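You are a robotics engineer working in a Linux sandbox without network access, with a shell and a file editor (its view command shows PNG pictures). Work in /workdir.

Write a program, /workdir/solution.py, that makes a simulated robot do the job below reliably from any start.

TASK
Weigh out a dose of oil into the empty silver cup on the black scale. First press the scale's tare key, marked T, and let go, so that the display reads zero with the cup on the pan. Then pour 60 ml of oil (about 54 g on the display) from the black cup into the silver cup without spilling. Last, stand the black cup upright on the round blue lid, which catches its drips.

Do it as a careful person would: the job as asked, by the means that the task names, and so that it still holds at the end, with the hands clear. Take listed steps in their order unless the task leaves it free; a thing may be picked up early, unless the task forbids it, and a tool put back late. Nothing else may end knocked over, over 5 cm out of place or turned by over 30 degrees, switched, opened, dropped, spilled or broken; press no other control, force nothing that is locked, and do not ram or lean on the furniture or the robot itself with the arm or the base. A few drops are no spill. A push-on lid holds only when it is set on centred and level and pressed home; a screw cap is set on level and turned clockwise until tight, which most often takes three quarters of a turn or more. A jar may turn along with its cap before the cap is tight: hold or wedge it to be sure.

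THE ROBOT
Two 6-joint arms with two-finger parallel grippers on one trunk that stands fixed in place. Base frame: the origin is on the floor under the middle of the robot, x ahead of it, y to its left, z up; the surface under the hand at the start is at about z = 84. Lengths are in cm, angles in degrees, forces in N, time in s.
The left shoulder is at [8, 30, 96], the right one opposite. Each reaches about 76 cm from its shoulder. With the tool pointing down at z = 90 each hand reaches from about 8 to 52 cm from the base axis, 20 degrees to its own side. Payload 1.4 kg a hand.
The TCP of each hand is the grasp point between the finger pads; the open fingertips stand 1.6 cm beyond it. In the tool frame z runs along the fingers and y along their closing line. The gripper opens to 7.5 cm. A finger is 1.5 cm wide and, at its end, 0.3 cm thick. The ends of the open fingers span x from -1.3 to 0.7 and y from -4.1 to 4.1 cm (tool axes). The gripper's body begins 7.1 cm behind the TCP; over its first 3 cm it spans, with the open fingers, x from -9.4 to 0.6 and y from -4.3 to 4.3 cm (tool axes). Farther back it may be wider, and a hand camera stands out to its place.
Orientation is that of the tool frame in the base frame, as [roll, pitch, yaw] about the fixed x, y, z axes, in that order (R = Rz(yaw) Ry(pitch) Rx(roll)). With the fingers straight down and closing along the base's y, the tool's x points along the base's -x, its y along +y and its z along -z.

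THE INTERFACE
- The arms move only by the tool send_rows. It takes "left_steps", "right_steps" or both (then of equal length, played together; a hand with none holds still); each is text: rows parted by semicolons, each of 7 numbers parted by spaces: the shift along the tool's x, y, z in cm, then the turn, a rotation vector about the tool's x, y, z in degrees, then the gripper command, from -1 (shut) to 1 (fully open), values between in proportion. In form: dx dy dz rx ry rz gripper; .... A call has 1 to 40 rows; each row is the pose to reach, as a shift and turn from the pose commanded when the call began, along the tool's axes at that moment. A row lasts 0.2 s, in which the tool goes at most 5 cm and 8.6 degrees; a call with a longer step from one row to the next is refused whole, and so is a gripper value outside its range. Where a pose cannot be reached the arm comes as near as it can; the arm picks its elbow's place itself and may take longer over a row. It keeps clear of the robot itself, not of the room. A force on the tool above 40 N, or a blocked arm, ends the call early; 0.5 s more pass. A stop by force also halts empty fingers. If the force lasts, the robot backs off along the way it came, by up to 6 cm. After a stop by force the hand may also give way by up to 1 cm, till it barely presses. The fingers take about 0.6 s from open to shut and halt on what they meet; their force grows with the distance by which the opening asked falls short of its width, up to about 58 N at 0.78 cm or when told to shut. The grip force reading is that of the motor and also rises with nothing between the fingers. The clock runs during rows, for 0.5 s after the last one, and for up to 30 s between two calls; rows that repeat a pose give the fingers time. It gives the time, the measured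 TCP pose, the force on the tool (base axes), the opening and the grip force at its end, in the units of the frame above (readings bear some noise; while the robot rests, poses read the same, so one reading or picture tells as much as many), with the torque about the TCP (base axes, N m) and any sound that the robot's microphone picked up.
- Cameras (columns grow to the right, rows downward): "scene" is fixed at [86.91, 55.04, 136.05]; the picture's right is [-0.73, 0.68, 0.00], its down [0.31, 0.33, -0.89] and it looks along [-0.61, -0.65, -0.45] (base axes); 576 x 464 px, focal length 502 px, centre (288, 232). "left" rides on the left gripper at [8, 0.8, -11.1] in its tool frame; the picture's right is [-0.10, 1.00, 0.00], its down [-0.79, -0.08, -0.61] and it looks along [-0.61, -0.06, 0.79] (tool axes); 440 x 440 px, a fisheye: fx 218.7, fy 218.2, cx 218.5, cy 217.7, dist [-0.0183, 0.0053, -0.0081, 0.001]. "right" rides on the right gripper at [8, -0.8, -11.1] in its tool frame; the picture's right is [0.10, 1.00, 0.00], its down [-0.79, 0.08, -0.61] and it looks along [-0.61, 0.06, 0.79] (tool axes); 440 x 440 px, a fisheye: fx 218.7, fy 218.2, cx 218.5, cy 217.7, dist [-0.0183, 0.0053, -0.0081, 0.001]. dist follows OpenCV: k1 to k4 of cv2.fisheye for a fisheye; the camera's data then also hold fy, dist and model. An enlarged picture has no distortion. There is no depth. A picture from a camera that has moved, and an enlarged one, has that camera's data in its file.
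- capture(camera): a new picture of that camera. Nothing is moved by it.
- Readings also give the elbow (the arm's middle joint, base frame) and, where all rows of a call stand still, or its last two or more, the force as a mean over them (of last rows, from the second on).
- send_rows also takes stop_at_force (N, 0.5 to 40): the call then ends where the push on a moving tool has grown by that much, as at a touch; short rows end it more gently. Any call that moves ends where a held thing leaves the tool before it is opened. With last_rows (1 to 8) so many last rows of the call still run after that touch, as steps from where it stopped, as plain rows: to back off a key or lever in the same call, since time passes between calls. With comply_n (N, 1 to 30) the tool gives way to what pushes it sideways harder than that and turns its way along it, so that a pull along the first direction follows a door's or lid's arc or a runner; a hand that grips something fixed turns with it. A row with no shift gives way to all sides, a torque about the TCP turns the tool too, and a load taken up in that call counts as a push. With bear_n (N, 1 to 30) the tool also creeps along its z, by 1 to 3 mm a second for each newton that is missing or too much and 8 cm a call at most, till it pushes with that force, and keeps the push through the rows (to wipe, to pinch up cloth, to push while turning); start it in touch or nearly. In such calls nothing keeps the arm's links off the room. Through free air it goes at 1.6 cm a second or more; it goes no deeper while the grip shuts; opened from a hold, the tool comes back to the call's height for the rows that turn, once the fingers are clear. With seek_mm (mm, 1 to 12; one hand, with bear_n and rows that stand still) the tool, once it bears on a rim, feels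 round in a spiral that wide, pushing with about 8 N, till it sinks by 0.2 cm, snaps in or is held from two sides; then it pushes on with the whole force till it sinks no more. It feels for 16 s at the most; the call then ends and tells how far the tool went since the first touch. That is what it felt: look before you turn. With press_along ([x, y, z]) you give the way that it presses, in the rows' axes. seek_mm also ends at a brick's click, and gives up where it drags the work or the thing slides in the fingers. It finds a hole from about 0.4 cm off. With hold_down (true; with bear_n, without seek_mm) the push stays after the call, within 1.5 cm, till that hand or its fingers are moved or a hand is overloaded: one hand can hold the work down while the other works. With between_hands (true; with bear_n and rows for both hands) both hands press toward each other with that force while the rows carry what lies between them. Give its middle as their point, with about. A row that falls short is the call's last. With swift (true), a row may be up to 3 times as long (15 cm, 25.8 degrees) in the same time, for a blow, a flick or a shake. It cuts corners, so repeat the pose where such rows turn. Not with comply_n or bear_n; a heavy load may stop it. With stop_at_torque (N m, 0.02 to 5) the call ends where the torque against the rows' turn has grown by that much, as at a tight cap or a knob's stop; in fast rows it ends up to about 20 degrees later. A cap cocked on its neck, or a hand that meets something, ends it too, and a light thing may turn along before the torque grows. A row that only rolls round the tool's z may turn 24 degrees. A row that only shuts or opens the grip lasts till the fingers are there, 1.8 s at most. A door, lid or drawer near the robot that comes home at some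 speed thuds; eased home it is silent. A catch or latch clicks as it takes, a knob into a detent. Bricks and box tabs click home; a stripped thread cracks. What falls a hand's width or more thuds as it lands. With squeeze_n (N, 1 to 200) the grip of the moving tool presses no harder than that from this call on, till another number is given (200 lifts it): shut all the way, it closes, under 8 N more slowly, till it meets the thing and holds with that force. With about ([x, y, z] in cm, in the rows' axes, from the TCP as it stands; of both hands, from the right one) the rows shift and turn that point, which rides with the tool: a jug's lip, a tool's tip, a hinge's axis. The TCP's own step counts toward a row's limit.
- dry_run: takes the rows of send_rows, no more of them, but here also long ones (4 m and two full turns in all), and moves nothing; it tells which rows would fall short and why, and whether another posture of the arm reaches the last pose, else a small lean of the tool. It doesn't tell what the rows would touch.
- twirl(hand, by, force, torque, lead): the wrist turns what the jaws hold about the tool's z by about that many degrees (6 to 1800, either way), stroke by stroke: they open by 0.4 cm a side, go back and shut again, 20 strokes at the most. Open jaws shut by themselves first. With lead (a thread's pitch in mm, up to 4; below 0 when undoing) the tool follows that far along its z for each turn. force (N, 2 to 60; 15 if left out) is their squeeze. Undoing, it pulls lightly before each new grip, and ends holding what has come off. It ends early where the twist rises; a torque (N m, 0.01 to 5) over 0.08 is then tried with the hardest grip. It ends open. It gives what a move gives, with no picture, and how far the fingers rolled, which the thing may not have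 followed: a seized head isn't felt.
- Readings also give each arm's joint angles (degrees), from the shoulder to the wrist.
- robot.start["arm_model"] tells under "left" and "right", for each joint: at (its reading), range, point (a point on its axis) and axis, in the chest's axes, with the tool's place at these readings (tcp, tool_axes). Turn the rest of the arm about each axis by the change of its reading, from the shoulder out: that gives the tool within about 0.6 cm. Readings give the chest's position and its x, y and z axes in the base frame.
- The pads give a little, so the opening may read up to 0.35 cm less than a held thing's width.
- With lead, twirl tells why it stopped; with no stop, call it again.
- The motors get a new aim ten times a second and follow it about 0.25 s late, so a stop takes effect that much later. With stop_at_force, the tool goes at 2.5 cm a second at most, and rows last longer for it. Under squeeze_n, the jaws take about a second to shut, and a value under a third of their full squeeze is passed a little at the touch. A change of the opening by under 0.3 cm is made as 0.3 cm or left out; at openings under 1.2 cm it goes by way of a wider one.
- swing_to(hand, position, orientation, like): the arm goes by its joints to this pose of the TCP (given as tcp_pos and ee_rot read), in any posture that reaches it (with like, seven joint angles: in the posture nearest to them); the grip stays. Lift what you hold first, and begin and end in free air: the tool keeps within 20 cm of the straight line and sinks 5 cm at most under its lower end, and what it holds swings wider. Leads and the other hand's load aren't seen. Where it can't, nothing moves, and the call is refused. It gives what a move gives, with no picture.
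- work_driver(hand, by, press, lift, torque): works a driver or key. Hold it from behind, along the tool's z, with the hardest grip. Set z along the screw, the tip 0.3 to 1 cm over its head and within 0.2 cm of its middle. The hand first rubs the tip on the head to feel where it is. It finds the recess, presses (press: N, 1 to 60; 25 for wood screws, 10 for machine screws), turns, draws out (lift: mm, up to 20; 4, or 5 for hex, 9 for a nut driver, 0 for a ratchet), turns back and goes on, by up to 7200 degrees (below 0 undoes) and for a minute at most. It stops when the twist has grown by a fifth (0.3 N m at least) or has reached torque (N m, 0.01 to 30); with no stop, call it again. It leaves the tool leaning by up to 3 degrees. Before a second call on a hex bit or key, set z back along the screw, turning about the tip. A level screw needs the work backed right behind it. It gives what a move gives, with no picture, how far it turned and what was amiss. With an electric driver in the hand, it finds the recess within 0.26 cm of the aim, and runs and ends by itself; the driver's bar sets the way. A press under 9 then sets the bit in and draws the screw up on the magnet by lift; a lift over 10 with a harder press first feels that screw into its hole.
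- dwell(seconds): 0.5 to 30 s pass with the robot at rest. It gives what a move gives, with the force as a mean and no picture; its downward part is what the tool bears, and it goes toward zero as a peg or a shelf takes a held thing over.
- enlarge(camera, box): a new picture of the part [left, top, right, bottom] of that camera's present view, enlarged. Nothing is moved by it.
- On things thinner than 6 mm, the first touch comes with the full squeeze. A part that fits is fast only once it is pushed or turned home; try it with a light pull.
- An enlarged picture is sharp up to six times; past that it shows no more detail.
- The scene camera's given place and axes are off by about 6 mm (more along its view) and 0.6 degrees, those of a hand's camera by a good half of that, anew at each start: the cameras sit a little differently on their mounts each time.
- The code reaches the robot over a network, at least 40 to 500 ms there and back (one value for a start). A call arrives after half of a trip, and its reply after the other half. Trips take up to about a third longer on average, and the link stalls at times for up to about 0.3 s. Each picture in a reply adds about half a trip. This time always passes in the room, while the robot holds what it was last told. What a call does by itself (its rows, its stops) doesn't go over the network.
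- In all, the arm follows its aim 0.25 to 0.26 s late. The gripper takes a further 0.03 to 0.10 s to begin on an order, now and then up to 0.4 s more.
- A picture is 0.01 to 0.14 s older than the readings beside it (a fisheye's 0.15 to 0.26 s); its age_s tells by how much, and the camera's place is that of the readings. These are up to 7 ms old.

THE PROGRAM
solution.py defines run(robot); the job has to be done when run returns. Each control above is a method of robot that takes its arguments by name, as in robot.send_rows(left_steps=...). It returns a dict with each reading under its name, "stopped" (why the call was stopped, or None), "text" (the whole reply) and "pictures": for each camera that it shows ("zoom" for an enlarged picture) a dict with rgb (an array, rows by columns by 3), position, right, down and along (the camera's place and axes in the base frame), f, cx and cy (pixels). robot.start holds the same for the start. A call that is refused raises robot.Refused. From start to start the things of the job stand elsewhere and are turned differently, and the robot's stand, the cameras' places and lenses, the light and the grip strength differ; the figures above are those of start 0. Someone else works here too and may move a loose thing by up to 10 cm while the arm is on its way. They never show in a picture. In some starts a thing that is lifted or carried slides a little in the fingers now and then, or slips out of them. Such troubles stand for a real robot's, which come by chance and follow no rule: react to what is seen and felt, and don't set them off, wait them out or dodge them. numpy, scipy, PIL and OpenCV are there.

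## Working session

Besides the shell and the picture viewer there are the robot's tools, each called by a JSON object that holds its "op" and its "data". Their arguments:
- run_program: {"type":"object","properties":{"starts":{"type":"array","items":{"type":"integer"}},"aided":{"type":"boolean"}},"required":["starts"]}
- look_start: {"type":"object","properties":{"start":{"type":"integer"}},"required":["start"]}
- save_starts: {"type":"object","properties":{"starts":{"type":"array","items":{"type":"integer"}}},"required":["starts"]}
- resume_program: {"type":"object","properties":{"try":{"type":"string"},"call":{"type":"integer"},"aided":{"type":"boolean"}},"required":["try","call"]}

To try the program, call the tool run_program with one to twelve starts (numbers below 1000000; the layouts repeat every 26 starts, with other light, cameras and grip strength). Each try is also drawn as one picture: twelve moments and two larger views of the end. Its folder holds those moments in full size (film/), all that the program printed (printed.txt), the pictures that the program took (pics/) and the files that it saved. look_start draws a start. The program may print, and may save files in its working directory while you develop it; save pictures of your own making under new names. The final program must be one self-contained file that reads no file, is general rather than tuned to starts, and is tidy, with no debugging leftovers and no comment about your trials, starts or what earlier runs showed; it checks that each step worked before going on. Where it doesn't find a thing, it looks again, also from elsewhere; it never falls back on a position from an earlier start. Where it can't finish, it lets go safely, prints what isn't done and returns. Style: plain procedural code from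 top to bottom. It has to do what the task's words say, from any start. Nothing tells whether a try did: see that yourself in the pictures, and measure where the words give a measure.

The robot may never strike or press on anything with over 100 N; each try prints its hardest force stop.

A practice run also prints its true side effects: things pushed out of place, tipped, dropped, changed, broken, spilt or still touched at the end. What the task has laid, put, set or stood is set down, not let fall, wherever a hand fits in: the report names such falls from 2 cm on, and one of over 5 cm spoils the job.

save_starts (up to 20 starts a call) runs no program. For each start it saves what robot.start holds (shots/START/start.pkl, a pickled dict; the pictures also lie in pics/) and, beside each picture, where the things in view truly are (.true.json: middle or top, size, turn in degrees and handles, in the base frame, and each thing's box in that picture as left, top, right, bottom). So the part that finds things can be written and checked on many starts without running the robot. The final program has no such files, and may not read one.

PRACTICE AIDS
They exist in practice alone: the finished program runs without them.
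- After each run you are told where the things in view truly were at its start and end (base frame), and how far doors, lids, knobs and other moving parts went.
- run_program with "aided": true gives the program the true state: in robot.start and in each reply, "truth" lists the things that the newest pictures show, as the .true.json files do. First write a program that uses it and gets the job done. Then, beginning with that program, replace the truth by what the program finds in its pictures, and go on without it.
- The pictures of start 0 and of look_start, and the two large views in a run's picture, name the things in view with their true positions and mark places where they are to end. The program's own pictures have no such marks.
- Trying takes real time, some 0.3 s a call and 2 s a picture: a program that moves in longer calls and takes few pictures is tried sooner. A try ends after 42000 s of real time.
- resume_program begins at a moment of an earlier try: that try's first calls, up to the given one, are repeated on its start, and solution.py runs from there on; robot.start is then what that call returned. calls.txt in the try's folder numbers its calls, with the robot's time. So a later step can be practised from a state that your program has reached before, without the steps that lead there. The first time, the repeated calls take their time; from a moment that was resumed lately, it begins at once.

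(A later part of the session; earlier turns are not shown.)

View /workdir/v/m1.png

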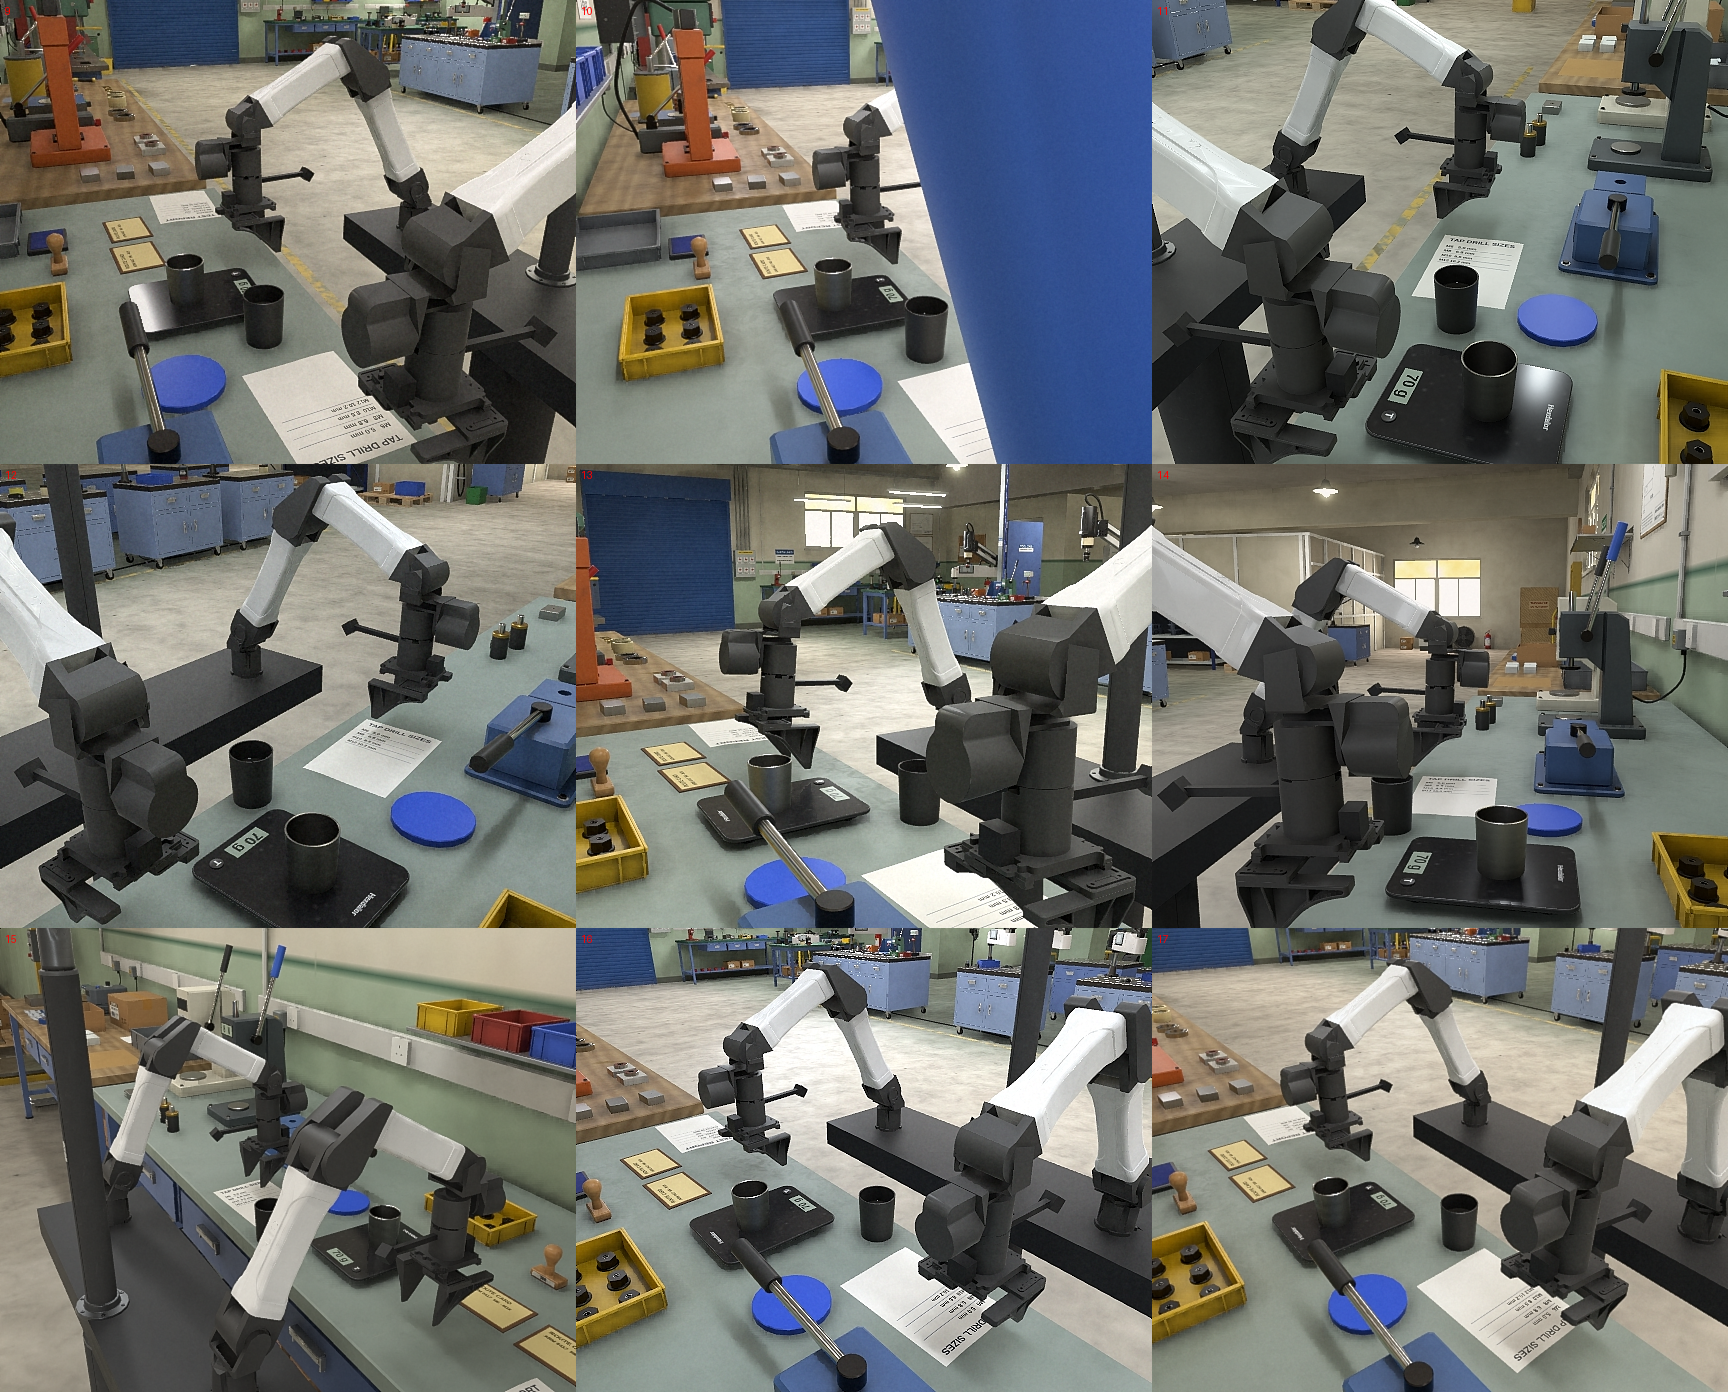

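View /workdir/v/m2.png

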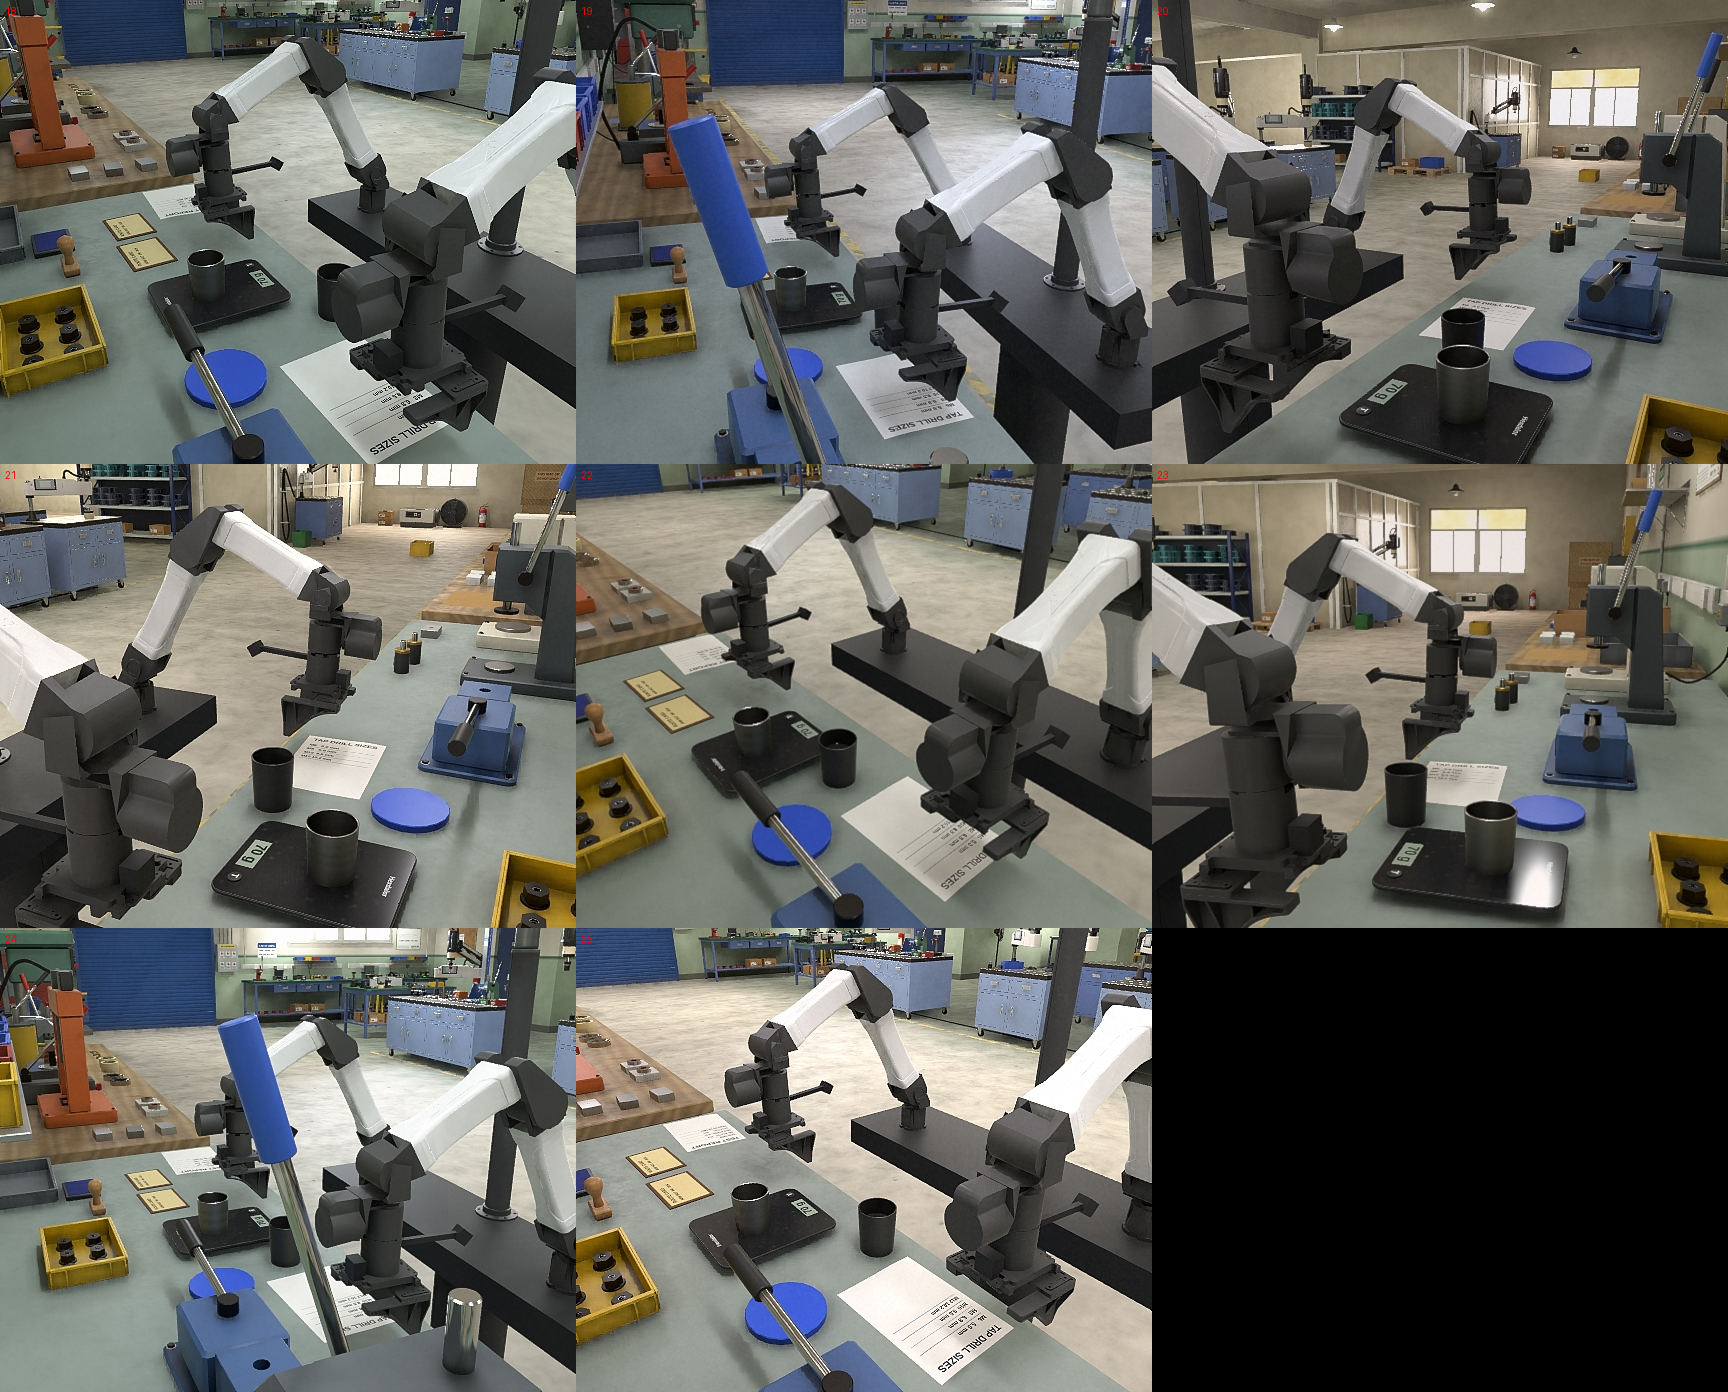

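```bash
cd /workdir; cat > kin.py <<'EOF'
import numpy as np, pickle
from scipy.spatial.transform import Rotation as Rot
from scipy.optimize import least_squares
S=pickle.load(open('/workdir/shots/0/start.pkl','rb'))
M=S['arm_model']; CH=np.array([0,0,96.])
IDX=[0,1,3,4,5,6]
def rod(a,t):
    K=np.array([[0,-a[2],a[1]],[a[2],0,-a[0]],[-a[1],a[0],0]])
    return np.eye(3)+np.sin(t)*K+(1-np.cos(t))*K@K
def fk(hand,q,M=M,pts=False):
    m=M[hand]; R=np.eye(3); p=np.zeros(3); P=[];A=[]
    for i,qi in zip(IDX,q):
        a=np.array(m['axis'][i]); a/=np.linalg.norm(a); c=np.array(m['point'][i])
        P.append(R@c+p+CH); A.append(R@a)
        r=rod(a,np.radians(qi-m['at'][i]))
        p=p+R@(c-r@c); R=R@r
    T=np.array(m['tool_axes']).T
    out=(R@np.array(m['tcp'])+p+CH, R@T)
    return out+(np.array(P),np.array(A)) if pts else out
def ik(hand,p,R,q0=None):
    m=M[hand]; lo=np.array([m['range'][i][0] for i in IDX]); hi=np.array([m['range'][i][1] for i in IDX])
    q=np.array([m['at'][i] for i in IDX]) if q0 is None else np.array(q0,float)
    for it in range(60):
        pp,RR,P,A=fk(hand,q,pts=True)
        e=np.r_[p-pp,20*Rot.from_matrix(R@RR.T).as_rotvec()]
        if np.linalg.norm(e)<1e-3: break
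        J=np.vstack([np.cross(A,pp-P).T,20*A.T])
        dq=np.degrees(J.T@np.linalg.solve(J@J.T+1.0*np.eye(6),e))
        q=np.clip(q+dq*min(1,20/np.abs(dq).max()),lo,hi)
    return q,np.linalg.norm(e),np.minimum(q-lo,hi-q)
def tool(head,pitch,roll=0):
    h,t=np.radians([head,pitch])
    z=np.array([np.cos(h)*np.cos(t),np.sin(h)*np.cos(t),-np.sin(t)]); y=np.array([-np.sin(h),np.cos(h),0])
    return np.c_[np.cross(y,z),y,z]@rod([0,0,1],np.radians(roll))
if __name__=='__main__':
    for h in M:
        print(h,fk(h,[M[h]['at'][i] for i in IDX]))
    for q3 in [2,30,60,90,120,150,175]:
        _,_,P,_=fk('left',[0,26,q3,0,90,0],pts=True); print(q3,np.linalg.norm(P[3]-P[1]))
EOF
python3 kin.py
cat > reach.py <<'EOF'
from kin import *
def pour_pose(tgt,head,pitch,alpha,phi,below=2.5,gap=2.0):
    R0=tool(head,pitch); d=np.array([np.cos(np.radians(head+alpha)),np.sin(np.radians(head+alpha)),0])
    T=rod(np.cross([0,0,1],d),np.radians(phi))
    lip=np.array([tgt[0],tgt[1],92.8+gap])-1.0*d
    return lip-T@(3.1*d+np.array([0,0,below])),T@R0
for hand,tgts in [('left',[(59.8,-17),(49.8,-7)]),('right',[(59.8,-7),(49.8,-17)])]:
  base=np.array([6,30 if hand=='left' else -30])
  for tgt in tgts:
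    h0=np.degrees(np.arctan2(*(np.array(tgt)-base)[::-1]))
    for pitch in [30,40,50]:
      for alpha in [-90,-60,60,90]:
        best=None
        for dh in range(-40,41,10):
            q=None;w=[];Q=[]
            for phi in [25,40,55,70,80]:
                p,R=pour_pose(tgt,h0+dh,pitch,alpha,phi); q,e,mg=ik(hand,p,R,q); w.append(mg.min()-e*20);Q.append(q)
            if best is None or min(w)>best[0]: best=(min(w),dh,np.round(Q[0]),np.round(Q[-1]))
        print(hand,tgt,pitch,alpha,'margin %.1f dh %d'%best[:2],best[2],best[3])
EOF
python3 reach.py
```

```text
left (array([39.5 , 30.31, 88.97]), array([[-1.000e+00,  3.000e-04, -7.600e-03],
       [ 2.000e-04,  1.000e+00,  8.500e-03],
       [ 7.600e-03,  8.500e-03, -9.999e-01]]))
right (array([ 39.8 , -30.28,  88.46]), array([[-1.    , -0.001 ,  0.004 ],
       [-0.0011,  1.    , -0.0053],
       [-0.004 , -0.0053, -1.    ]]))
2 51.35931011079927
30 51.11091623210146
60 47.48119023028099
90 40.61808895579494
120 30.99087281875236
150 19.26139635059694
175 8.483101905505158
left (59.8, -17) 30 -90 margin -19.9 dh 10 [ 43.  81.   5.  33. 113. -16.] [ 50.  89.   5.   3. 138. -76.]
left (59.8, -17) 30 -60 margin -44.4 dh -30 [ 36.  67.  28.  33.  76. -40.] [ 47.  69.  28.  27. 119. -78.]
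left (59.8, -17) 30 60 margin -69.7 dh 20 [44. 69. 22. 36. 95. 33.] [33. 72. 22. 33. 52. 70.]
left (59.8, -17) 30 90 margin -20.0 dh -10 [39. 81.  5. 33. 67. 16.] [32. 89.  5.  3. 42. 76.]
left (59.8, -17) 40 -90 margin -36.6 dh -10 [ 40.  68.  29.  26.  97. -27.] [ 49.  90.   3.   5. 127. -77.]
left (59.8, -17) 40 -60 margin -94.1 dh -30 [ 38.  67.  25.  42.  84. -40.] [ 49.  71.  25.  29. 129. -76.]
left (59.8, -17) 40 60 margin -90.7 dh 30 [44. 66. 27. 41. 96. 40.] [33. 71. 27. 28. 51. 77.]
left (59.8, -17) 40 90 margin -37.4 dh 10 [42. 68. 29. 27. 83. 27.] [34. 90.  3.  5. 53. 77.]
left (59.8, -17) 50 -90 margin -98.4 dh -20 [ 40.  68.  26.  35.  94. -33.] [ 49.  87.   8.   4. 126. -78.]
left (59.8, -17) 50 -60 margin -147.2 dh -30 [ 40.  67.  23.  49.  91. -40.] [ 50.  74.  23.  31. 139. -75.]
left (59.8, -17) 50 60 margin -146.5 dh 30 [43. 67. 24. 49. 89. 40.] [32. 74. 24. 31. 41. 75.]
left (59.8, -17) 50 90 margin -99.7 dh 20 [42. 68. 25. 36. 86. 33.] [34. 81. 20. -2. 54. 78.]
left (49.8, -7) 30 -90 margin 40.8 dh 0 [ 41.  31.  97. -10. 102. -22.] [ 50.  40. 103. -46. 129. -77.]
left (49.8, -7) 30 -60 margin 47.5 dh -20 [ 36.  32.  86.  12.  84. -33.] [ 50.  40.  77.  16. 131. -66.]
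left (49.8, -7) 30 60 margin 47.5 dh 20 [44. 32. 86. 12. 96. 33.] [30. 40. 77. 15. 49. 66.]
left (49.8, -7) 30 90 margin 40.8 dh 0 [ 40.  31.  97. -10.  78.  22.] [ 30.  40. 103. -46.  51.  77.]
left (49.8, -7) 40 -90 margin 40.9 dh -10 [ 39.  35.  84.   7.  97. -26.] [ 50.  40. 100. -43. 129. -77.]
left (49.8, -7) 40 -60 margin 45.4 dh -30 [ 36.  40.  69.  30.  83. -41.] [ 51.  42.  76.  14. 133. -71.]
left (49.8, -7) 40 60 margin 45.4 dh 30 [44. 40. 69. 30. 97. 41.] [30. 42. 76. 14. 47. 71.]
left (49.8, -7) 40 90 margin 40.9 dh 10 [41. 35. 84.  7. 83. 26.] [ 30.  40. 100. -43.  51.  77.]
left (49.8, -7) 50 -90 margin 40.7 dh -20 [ 39.  41.  68.  24.  94. -32.] [ 50.  41.  98. -39. 129. -77.]
left (49.8, -7) 50 -60 margin 39.0 dh -40 [ 37.  50.  47.  49.  85. -49.] [ 51.  43.  76.  10. 135. -77.]
left (49.8, -7) 50 60 margin 39.0 dh 40 [43. 50. 47. 49. 95. 49.] [29. 43. 76. 10. 45. 77.]
left (49.8, -7) 50 90 margin 40.7 dh 20 [41. 41. 68. 24. 86. 32.] [ 30.  41.  98. -39.  51.  77.]
right (59.8, -7) 30 -90 margin 40.8 dh 0 [23. 33. 93. -9. 78. 22.] [ 13.  42.  99. -45.  51.  77.]
right (59.8, -7) 30 -60 margin 47.6 dh -20 [27. 35. 82. 13. 96. 33.] [13. 43. 73. 17. 50. 66.]
right (59.8, -7) 30 60 margin 47.6 dh 20 [ 19.  35.  82.  13.  84. -33.] [ 33.  43.  73.  17. 130. -66.]
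right (59.8, -7) 30 90 margin 40.8 dh 0 [ 23.  33.  93.  -9. 102. -22.] [ 33.  42.  99. -45. 129. -77.]
right (59.8, -7) 40 -90 margin 40.9 dh -10 [24. 38. 80.  8. 83. 26.] [ 14.  42.  97. -41.  51.  77.]
right (59.8, -7) 40 -60 margin 45.5 dh -30 [27. 43. 63. 32. 97. 41.] [13. 45. 71. 16. 48. 71.]
right (59.8, -7) 40 60 margin 45.5 dh 30 [ 19.  43.  64.  32.  83. -41.] [ 33.  44.  71.  16. 132. -71.]
right (59.8, -7) 40 90 margin 40.9 dh 10 [ 22.  38.  80.   8.  97. -26.] [ 33.  42.  97. -41. 129. -77.]
right (59.8, -7) 50 -90 margin 40.7 dh -20 [24. 45. 63. 27. 86. 32.] [ 13.  43.  94. -37.  51.  77.]
right (59.8, -7) 50 -60 margin 35.2 dh -30 [25. 53. 42. 51. 89. 40.] [12. 53. 56. 29. 37. 66.]
right (59.8, -7) 50 60 margin 35.2 dh 30 [ 21.  53.  42.  51.  91. -40.] [ 35.  53.  56.  29. 143. -66.]
right (59.8, -7) 50 90 margin 40.7 dh 20 [ 22.  45.  63.  27.  94. -32.] [ 33.  43.  94. -37. 129. -77.]
right (49.8, -17) 30 -90 margin 32.8 dh 10 [ 13.   9. 127. -16.  65.  15.] [  1.  25. 129. -55.  35.  74.]
right (49.8, -17) 30 -60 margin 45.2 dh -20 [ 22.   8. 119.   3.  97.  34.] [  3.  16. 113.   6.  47.  63.]
right (49.8, -17) 30 60 margin 45.2 dh 20 [ 11.   8. 119.   3.  83. -34.] [ 30.  16. 113.   6. 133. -63.]
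right (49.8, -17) 30 90 margin 32.8 dh -10 [ 21.   9. 127. -16. 115. -15.] [ 32.  25. 129. -55. 145. -74.]
right (49.8, -17) 40 -90 margin 33.5 dh 0 [ 15.  11. 118.  -2.  73.  19.] [  1.  25. 127. -51.  36.  73.]
right (49.8, -17) 40 -60 margin 43.0 dh -30 [ 22.  14. 107.  18.  98.  42.] [  3.  18. 112.   4.  45.  68.]
right (49.8, -17) 40 60 margin 43.0 dh 30 [ 11.  14. 107.  18.  82. -42.] [ 30.  18. 112.   4. 135. -68.]
right (49.8, -17) 40 90 margin 33.6 dh 0 [ 18.  11. 118.  -2. 107. -19.] [ 32.  25. 127. -51. 144. -73.]
right (49.8, -17) 50 -90 margin 35.8 dh -20 [ 18.  16. 107.  11.  86.  32.] [  3.  22. 130. -52.  48.  77.]
right (49.8, -17) 50 -60 margin 40.6 dh -40 [20. 20. 95. 31. 96. 50.] [  2.  20. 112.  -1.  43.  74.]
right (49.8, -17) 50 60 margin 40.6 dh 40 [ 13.  20.  95.  31.  84. -50.] [ 31.  20. 112.  -1. 137. -74.]
right (49.8, -17) 50 90 margin 35.8 dh 20 [ 15.  16. 107.  11.  94. -32.] [ 30.  22. 130. -52. 132. -77.]
```

```bash
cd /workdir; python3 -c "
from PIL import Image, ImageDraw
W=Image.new('RGB',(440*4,440*2))
for i,n in enumerate([0,3,13,20]):
    for j,c in enumerate(['right','left']):
        W.paste(Image.open(f'shots/{n}/pics/000_{c}.png').convert('RGB'),(440*i,440*j))
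W.save('v/h.png')
"; fc-list | head -20; find / -name "*.ttf" 2>/dev/null | head -30
```

```text
(no output)
```

View /workdir/v/h.png

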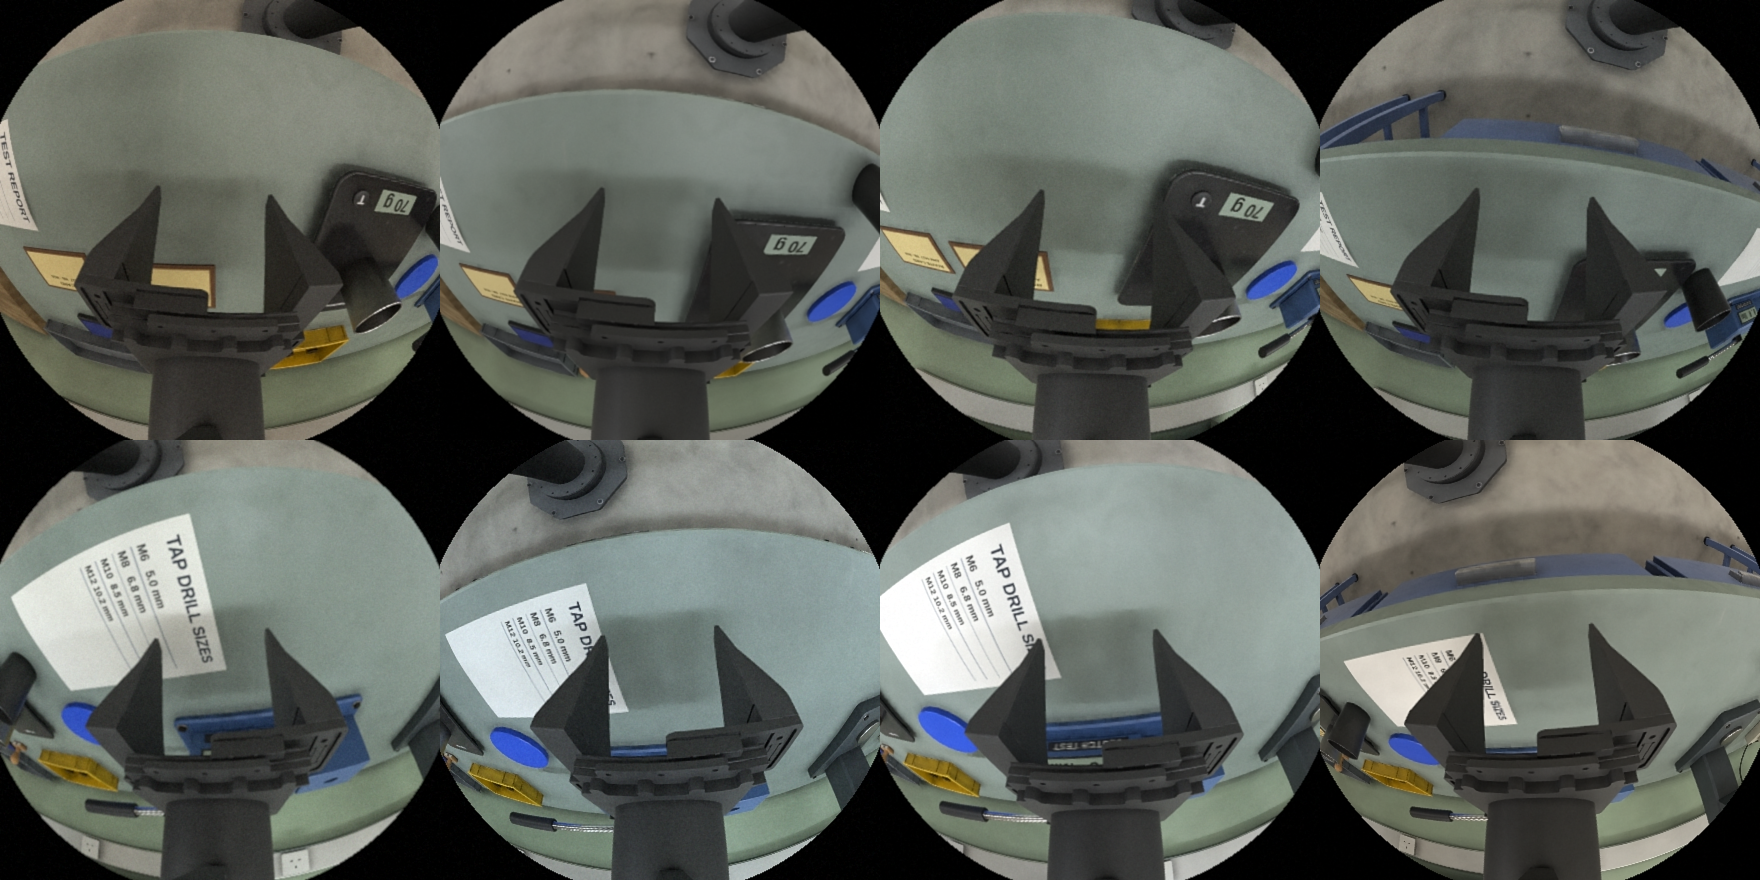

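```bash
cd /workdir; cat > base.py <<'EOF'
import numpy as np, cv2, pickle, time
from scipy.spatial.transform import Rotation as Rot
UP=np.array([0,0,1.])
def rotv(v): return Rot.from_rotvec(np.radians(v)).as_matrix()
def tool(head,pitch):
    h,t=np.radians([head,pitch])
    z=np.array([np.cos(h)*np.cos(t),np.sin(h)*np.cos(t),-np.sin(t)]); y=np.array([-np.sin(h),np.cos(h),0])
    return np.c_[np.cross(y,z),y,z]
ST={}
def pose(hand,r=None):
    r=r or ST['last']
    return np.array(r[hand+'_tcp_pos']),Rot.from_euler('xyz',r[hand+'_ee_rot'],degrees=True).as_matrix()
def note(r):
    if 'left_tcp_pos' in r: ST['last']=r
    return r
def move(robot,hand,p,R,grip=None,v=3.0,w=7.0,hold=0,**kw):
    if grip is not None: ST[hand]=grip
    p0,R0=pose(hand); d=R0.T@(np.array(p)-p0); a=Rot.from_matrix(R0.T@R).as_rotvec(degrees=True)
    n=int(min(40-hold,max(1,np.ceil(max(np.linalg.norm(d)/v,np.linalg.norm(a)/w)))))
    rows=[np.r_[d*min(1,k/n),a*min(1,k/n),ST[hand]] for k in range(1,n+1+hold)]
    r=note(robot.send_rows(**{hand+'_steps':';'.join(' '.join('%.3f'%x for x in q) for q in rows)},**kw))
    p1,R1=pose(hand)
    print('t %.1f'%r['t'],hand,'->',np.round(p,1),'err',np.round(p1-p,2),np.round(Rot.from_matrix(R1@R.T).as_rotvec(degrees=True),1),'F',r[hand+'_contact_force'],'w',r[hand+'_gripper_width'],r['stopped'],list(r.get('pictures',{})))
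    return r
LOG=[]
def keep(name,r):
    LOG.append((name,dict(r))); return r
def dump(): pickle.dump(LOG,open('log.pkl','wb'))
EOF
cat > ex1.py <<'EOF'
def run(robot):
    note(robot.start); ST['left']=ST['right']=1
    T={t['name']:t for t in robot.start['truth']} if isinstance(robot.start['truth'],list) else robot.start['truth']
    print(type(robot.start['truth']), list(T))
    r=move(robot,'right',[36,-28,104],tool(10,75)); print(r['text']); print(r.keys())
    r=move(robot,'left',[36,28,104],tool(-10,75))
    r=move(robot,'right',[40,-12,110],tool(20,62))
    r=keep('surveyR',robot.capture(camera='right')); print(r['text']); print(r.keys())
    r=keep('zoomR',robot.enlarge(camera='right',box=[110,20,330,240])); print(r['text']); print({k:(v if k!='rgb' else v.shape) for k,v in r['pictures']['zoom'].items()})
    r=keep('zoomR2',robot.enlarge(camera='right',box=[170,80,250,130])); print({k:(v if k!='rgb' else v.shape) for k,v in r['pictures']['zoom'].items()})
    r=move(robot,'right',[36,-28,104],tool(10,75))
    r=move(robot,'left',[40,10,110],tool(-25,62))
    r=keep('surveyL',robot.capture(camera='left'))
    print(robot.dry_run(left_steps='0 0 40 0 0 0 1'))
    dump()
EOF
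cat base.py ex1.py > solution.py
```

```text
(no output)
```

{"op": "run_program", "data": {"starts": [0], "aided": true}}

```text
start 0: the program ran to its end; ended at 10 s after 10 calls; force stops 0; side effects: none; picture: runs/003_start0/film.png
truly, at the start (base frame, cm): kitchen scale tare button middle [39.4, -17.5, 85.9], slid to -0.0 (shut 0.0, open 0.2); drip cup middle [41.8, 2.6, 88.0], turned -139.0 degrees; oil cup middle [49.8, -12.0, 89.3], turned 0.0 degrees; grease tub lid middle [55.0, 9.0, 84.6], turned 0.0 degrees; drill chart middle [39.0, 20.0, 84.0], its own corners [[32.2, 9.1, 84.0], [46.9, 9.9, 84.0], [45.8, 30.9, 84.0], [31.1, 30.1, 84.0]], 100% lying open; route card pasted on hardboard middle [55.0, -36.0, 84.2], turned -86.0 degrees; counting scale middle [48.0, -12.0, 84.9], turned -90.0 degrees; clutch tester lever middle [61.0, 18.6, 95.4], turned to -0.0 degrees (shut 0.0, open 70.0); route card pasted on hardboard middle [55.0, -52.0, 84.2], turned -86.0 degrees; rubber stamp middle [70.0, -36.0, 87.9], turned -90.0 degrees; test report middle [39.5, -63.0, 84.0], its own corners [[31.7, -73.2, 84.0], [46.5, -73.8, 84.0], [47.3, -52.8, 84.0], [32.5, -52.2, 84.0]], 100% lying open; flange nut middle [73.2, -18.0, 85.2], turned -79.0 degrees; ink pad middle [72.0, -50.0, 84.7], turned -90.0 degrees; flange nut middle [73.2, -12.0, 85.2], turned -87.0 degrees; nut tray middle [76.0, -12.0, 86.0], turned -90.0 degrees; flange nut middle [78.8, -18.0, 85.2], turned -78.0 degrees
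truly, at the end (base frame, cm): kitchen scale tare button middle [39.4, -17.5, 85.9], slid to -0.0 (shut 0.0, open 0.2); drip cup middle [41.8, 2.6, 88.0], turned -139.0 degrees; oil cup middle [49.8, -12.0, 89.3], turned 0.0 degrees; grease tub lid middle [55.0, 9.0, 84.6], turned 0.0 degrees; counting scale middle [48.0, -12.0, 84.9], turned -90.0 degrees; clutch tester lever middle [61.0, 18.6, 95.4], turned to -0.0 degrees (shut 0.0, open 70.0); route card pasted on hardboard middle [55.0, -36.0, 84.2], turned -86.0 degrees; drill chart middle [39.0, 20.0, 84.0], its own corners [[32.2, 9.1, 84.0], [46.9, 9.9, 84.0], [45.8, 30.9, 84.0], [31.1, 30.1, 84.0]], 100% lying open; route card pasted on hardboard middle [55.0, -52.0, 84.2], turned -86.0 degrees; inspection bench right drawer middle [45.0, -17.0, 68.2], slid to 0.0 (shut 0.0, open 38.0); rubber stamp middle [70.0, -36.0, 87.9], turned -90.0 degrees; test report middle [39.5, -63.0, 84.0], its own corners [[31.7, -73.2, 84.0], [46.5, -73.8, 84.0], [47.3, -52.8, 84.0], [32.5, -52.2, 84.0]], 100% lying open; flange nut middle [73.2, -18.0, 85.2], turned -79.0 degrees; flange nut middle [73.2, -12.0, 85.2], turned -87.0 degrees
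truly, parts that move: kitchen scale tare button slides from 0 (shut) to 2 (open) mm: -0 at the start, -0 to -0 on the way, -0 at the end; clutch tester lever turns from 0 (shut) to 70 (open) degrees: -0 at the start, -0 to -0 on the way, -0 at the end; inspection bench right drawer slides from 0 (shut) to 380 (open) mm: 0 at the start, 0 to 0 on the way, 0 at the end
 -0.31] [-0.5  0.2 -0.6] F [5.3, 1.3, 3.5] w 7.49 None []
t 9.4 left -> [ 40  10 110] err [-0.31  0.01  0.56] [-0.5 -0.6 -0.6] F [-4.6, 4.1, -7.2] w 7.49 None []
{'stopped': None, 'text': 'every row is in reach', 'every row is in reach': '', 'truth': [{'name': 'kitchen scale tare button', 'centre': [39.4, -17.5, 85.9], 'handles': [[39.4, -17.5, 86.1]], 'moves': 'slides', 'axis': [0.0, 0.0, -1.0], 'now': -0.0, 'shut_open': [0.0, 0.2]}, {'name': 'drip cup', 'centre': [41.8, 2.6, 88.0], 'size': [6.4, 6.2, 8.0], 'yaw': -139.0, 'tilt': 0, 'foot_top_z': [84.0, 92.0]}, {'name': 'oil cup', 'centre': [49.8, -12.0, 89.3], 'size': [6.4, 6.2, 7.0], 'yaw': 0.0, 'tilt': 0, 'foot_top_z': [85.8, 92.8]}, {'name': 'grease tub lid', 'centre': [55.0, 9.0, 84.6], 'size': [11.6, 11.6, 1.2], 'yaw': 0.0, 'tilt': 0, 'foot_top_z': [84.0, 85.2]}, {'name': 'counting scale', 'centre': [48.0, -12.0, 84.9], 'size': [17.0, 22.0, 1.8], 'yaw': -90.0, 'tilt': 0, 'foot_top_z': [84.0, 85.8]}, {'name': 'clutch tester lever', 'centre': [61.0, 18.6, 95.4], 'handles': [[61.0, 11.5, 96.1]], 'moves': 'turns', 'axis': [0.0, 0.0, -1.0], 'pivot': [61.0, 31.0, 94.3], 'now': -0.0, 'shut_open': [0.0, 70.0]}, {'name': 'route card pasted on hardboard', 'centre': [55.0, -36.0, 84.2], 'size': [13.2, 9.2, 0.3], 'yaw': -86.0, 'tilt': 0, 'foot_top_z': [84.0, 84.3]}, {'name': 'drill chart', 'centre': [39.0, 20.0, 84.0], 'corners': [[45.8, 30.9, 84.0], [31.1, 30.1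, 84.0], [32.2, 9.1, 84.0], [46.9, 9.9, 84.0]], 'top_z': 84.2, 'own_corners': [[32.2, 9.1, 84.0], [46.9, 9.9, 84.0], [45.8, 30.9, 84.0], [31.1, 30.1, 84.0]], 'lies_open': 1.0}, {'name': 'route card pasted on hardboard', 'centre': [55.0, -52.0, 84.2], 'size': [13.2, 9.2, 0.3], 'yaw': -86.0, 'tilt': 0, 'foot_top_z': [84.0, 84.3]}, {'name': 'rubber stamp', 'centre': [70.0, -36.0, 87.9], 'size': [6.2, 3.2, 7.8], 'yaw': -90.0, 'tilt': 0, 'foot_top_z': [84.0, 91.8], 'handles': [[70.0, -36.0, 90.1]]}, {'name': 'test report', 'centre': [39.5, -63.0, 84.0], 'corners': [[32.5, -52.2, 84.0], [31.7, -73.2, 84.0], [46.5, -73.8, 84.0], [47.3, -52.8, 84.0]], 'top_z': 84.2, 'own_corners': [[31.7, -73.2, 84.0], [46.5, -73.8, 84.0], [47.3, -52.8, 84.0], [32.5, -52.2, 84.0]], 'lies_open': 1.0}, {'name': 'flange nut', 'centre': [73.2, -18.0, 85.2], 'size': [3.3, 2.9, 1.8], 'yaw': -79.0, 'tilt': 0, 'foot_top_z': [84.3, 86.1]}, {'name': 'flange nut', 'centre': [73.2, -12.0, 85.2], 'size': [3.3, 2.9, 1.8], 'yaw': -87.0, 'tilt': 0, 'foot_top_z': [84.3, 86.1]}], 'pictures': {}}
```

```bash
cd /workdir; R=runs/003_start0; ls $R $R/pics; cut -c1-330 $R/printed.txt | head -60; cat $R/calls.txt | cut -c1-100
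```

```text
runs/003_start0:
calls.txt
film
film.png
log.pkl
pics
printed.txt
solution.py

runs/003_start0/pics:
000_left.json
000_left.png
000_right.json
000_right.png
000_scene.json
000_scene.png
005_right.json
005_right.png
006_zoom.json
006_zoom.png
007_zoom.json
007_zoom.png
010_left.json
010_left.png
<class 'list'> ['kitchen scale tare button', 'drip cup', 'oil cup', 'grease tub lid', 'drill chart', 'route card pasted on hardboard', 'counting scale', 'clutch tester lever', 'rubber stamp', 'test report', 'flange nut', 'ink pad', 'nut tray']
t 1.8 right -> [ 36 -28 104] err [ 0.03 -0.2  -0.38] [-0.2  0.5 -0.8] F [-0.3, -0.7, -1.6] w 7.49 None []
t: 1.8
left_tcp_pos: [39.51, 30.35, 88.98]
left_ee_rot: [179.5, -0.4, -180.0]
left_contact_force: [0.5, -0.5, 0.3]
left_moment: [0.01, -0.04, 0.04]
left_gripper_width: 7.49
left_grip_force: 0.0
left_joint angles: [-0.3, 26.4, 0.0, 92.7, 61.3, 90.5, -0.3]
left_elbow: [19.8, 30.11, 119.61]
right_tcp_pos: [36.03, -28.2, 103.62]
right_ee_rot: [-179.9, 14.5, -170.8]
right_contact_force: [-0.3, -0.7, -1.6]
right_moment: [-0.04, -0.07, -0.04]
right_gripper_width: 7.49
right_grip_force: 0.1
right_joint angles: [3.5, 3.8, 0.0, 87.0, 74.7, 88.7, -5.5]
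right_elbow: [9.79, -29.79, 122.31]
right joints allow a turn about the tool's z of: [130.0, -110.0]
chest position: [0.0, -0.01, 96.01]
chest axes: [[1.0, 0.0, 0.0], [0.0, 1.0, 0.0], [0.0, 0.0, 1.0]]
dict_keys(['stopped', 'text', 't', 'left_tcp_pos', 'left_ee_rot', 'left_contact_force', 'left_moment', 'left_gripper_width', 'left_grip_force', 'left_joint angles', 'left_elbow', 'right_tcp_pos', 'right_ee_rot', 'right_contact_force', 'right_moment', 'right_gripper_width', 'right_grip_force', 'right_joint angles', 'right_elbow',
t 3.5 left -> [ 36  28 104] err [ 0.07  0.11 -0.41] [0.2 0.7 0.3] F [-3.9, 0.8, -4.0] w 7.49 None []
t 5.3 right -> [ 40 -12 110] err [-0.37  0.15  0.61] [ 0.5 -0.5  1.1] F [-5.6, -3.9, -6.1] w 7.49 None []
taken
dict_keys(['stopped', 'text', 'taken', 'truth', 'pictures'])
1.16 times; it has an f, cx and cy of its own
{'position': array([ 28.38, -17.12, 116.46]), 'right': array([-0.439 ,  0.8974, -0.0443]), 'down': array([0.3448, 0.2138, 0.914 ]), 'along': array([ 0.8296,  0.3859, -0.4034]), 'f': 253.1, 'cx': 215.6, 'cy': 404.7, 'age_s': 0.238, 'rgb': (440, 440, 3)}
{'position': array([ 28.41, -17.1 , 116.47]), 'right': array([-0.4391,  0.8973, -0.0443]), 'down': array([0.3454, 0.2141, 0.9138]), 'along': array([ 0.8293,  0.3859, -0.404 ]), 'f': 1011.5, 'cx': 267.9, 'cy': 816.6, 'age_s': 0.225, 'rgb': (440, 440, 3)}
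t 7.4 right -> [ 36 -28 104] err [-0.04  0.15 -0.31] [-0.5  0.2 -0.6] F [5.3, 1.3, 3.5] w 7.49 None []
t 9.4 left -> [ 40  10 110] err [-0.31  0.01  0.56] [-0.5 -0.6 -0.6] F [-4.6, 4.1, -7.2] w 7.49 None []
{'stopped': None, 'text': 'every row is in reach', 'every row is in reach': '', 'truth': [{'name': 'kitchen scale tare button', 'centre': [39.4, -17.5, 85.9], 'handles': [[39.4, -17.5, 86.1]], 'moves': 'slides', 'axis': [0.0, 0.0, -1.0], 'now': -0.0, 'shut_open': [0.0, 0.2]}, {'name': 'drip cup', 'centre': [41.8, 2.6, 88.0], 'si
1 1.8 s send_rows
2 3.5 s send_rows
3 5.3 s send_rows
4 5.4 s capture
5 5.5 s enlarge
6 5.6 s enlarge
7 7.4 s send_rows
8 9.4 s send_rows
9 9.5 s capture
10 9.6 s dry_run
```

```bash
cd /workdir; cat > mont.py <<'EOF'
import sys
from PIL import Image, ImageDraw
# usage: mont.py out cols size [r] files...
out,cols,size=sys.argv[1],int(sys.argv[2]),int(sys.argv[3]); fs=sys.argv[4:]
rot=fs[0]=='r'; fs=fs[1:] if rot else fs
rows=(len(fs)+cols-1)//cols
W=Image.new('RGB',(cols*size,rows*size))
for i,f in enumerate(fs):
    im=Image.open(f).convert('RGB')
    if rot and im.size[0]==im.size[1]: im=im.rotate(180)
    k=size/max(im.size); im=im.resize((int(im.size[0]*k),int(im.size[1]*k)),Image.LANCZOS)
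    ImageDraw.Draw(im).text((3,3),'/'.join(f.replace('/pics','').split('/')[-2:]),fill=(255,60,60))
    W.paste(im,(size*(i%cols),size*(i//cols)))
W.save(out)
EOF
R=runs/003_start0/pics; python3 mont.py v/a.png 4 440 r $R/005_right.png $R/006_zoom.png $R/007_zoom.png $R/010_left.png
```

```text
(no output)
```

View /workdir/v/a.png

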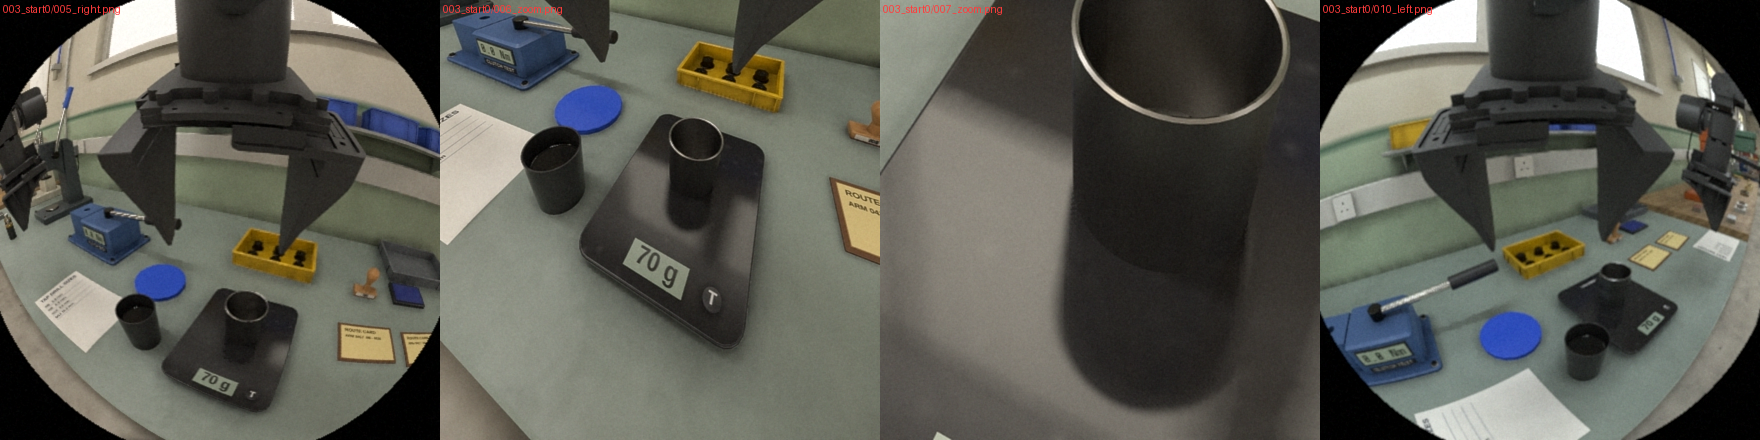

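```bash
cd /workdir; cat > camlib.py <<'EOF'
import numpy as np, cv2, json, pickle
def axes(pic): return np.array([pic['right'],pic['down'],pic['along']],float)
def project(pic,P):
    c=(np.asarray(P,float)-pic['position'])@axes(pic).T
    if 'dist' in pic:
        r=np.hypot(c[...,0],c[...,1])+1e-9; t=np.arctan2(r,c[...,2])
        s=t*(1+sum(k*t**(2*i+2) for i,k in enumerate(pic['dist'])))/r
    else: s=1/np.maximum(c[...,2],1e-3)
    return np.stack([pic['cx']+pic['f']*c[...,0]*s,pic['cy']+pic.get('fy',pic['f'])*c[...,1]*s],-1)
def circle(c,r,z,n=60):
    a=np.linspace(0,2*np.pi,n); return np.c_[c[0]+r*np.cos(a),c[1]+r*np.sin(a),np.full(n,z)]
def overlay(pic,truth,k=2):
    im=cv2.resize(np.ascontiguousarray(pic['rgb']),None,fx=k,fy=k,interpolation=cv2.INTER_CUBIC)
    def dr(P):
        for u in project(pic,P): cv2.circle(im,tuple(int(round(np.clip((x+.5)*k-.5,-1e4,1e4))) for x in u),1,(255,0,0),-1)
    for t in truth:
        c=t['centre']
        if t['name'] in('drip cup','oil cup'): dr(circle(c,3.15,t['foot_top_z'][1])); dr(circle(c,3.0,t['foot_top_z'][0]))
        if 'lid' in t['name']: dr(circle(c,5.8,85.2))
        if 'tare' in t['name']: dr(circle(c,1.0,86.1,20))
        if t['name']=='counting scale':
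            q=np.array([[-11,-8.5],[11,-8.5],[11,8.5],[-11,8.5],[-11,-8.5]])+c[:2]
            for a,b in zip(q,q[1:]): dr(np.c_[np.linspace(a,b,30),np.full(30,85.8)])
    return im
EOF
python3 -c "
from camlib import *
L=dict(pickle.load(open('runs/003_start0/log.pkl','rb')))
tr=L['surveyR']['truth']
a=overlay(L['zoomR']['pictures']['zoom'],tr); b=overlay(L['surveyL']['pictures']['left'],tr)
cv2.imwrite('v/a.png',np.hstack([a[::-1,::-1],b[::-1,::-1]])[...,::-1])
"
```

```text
(no output)
```

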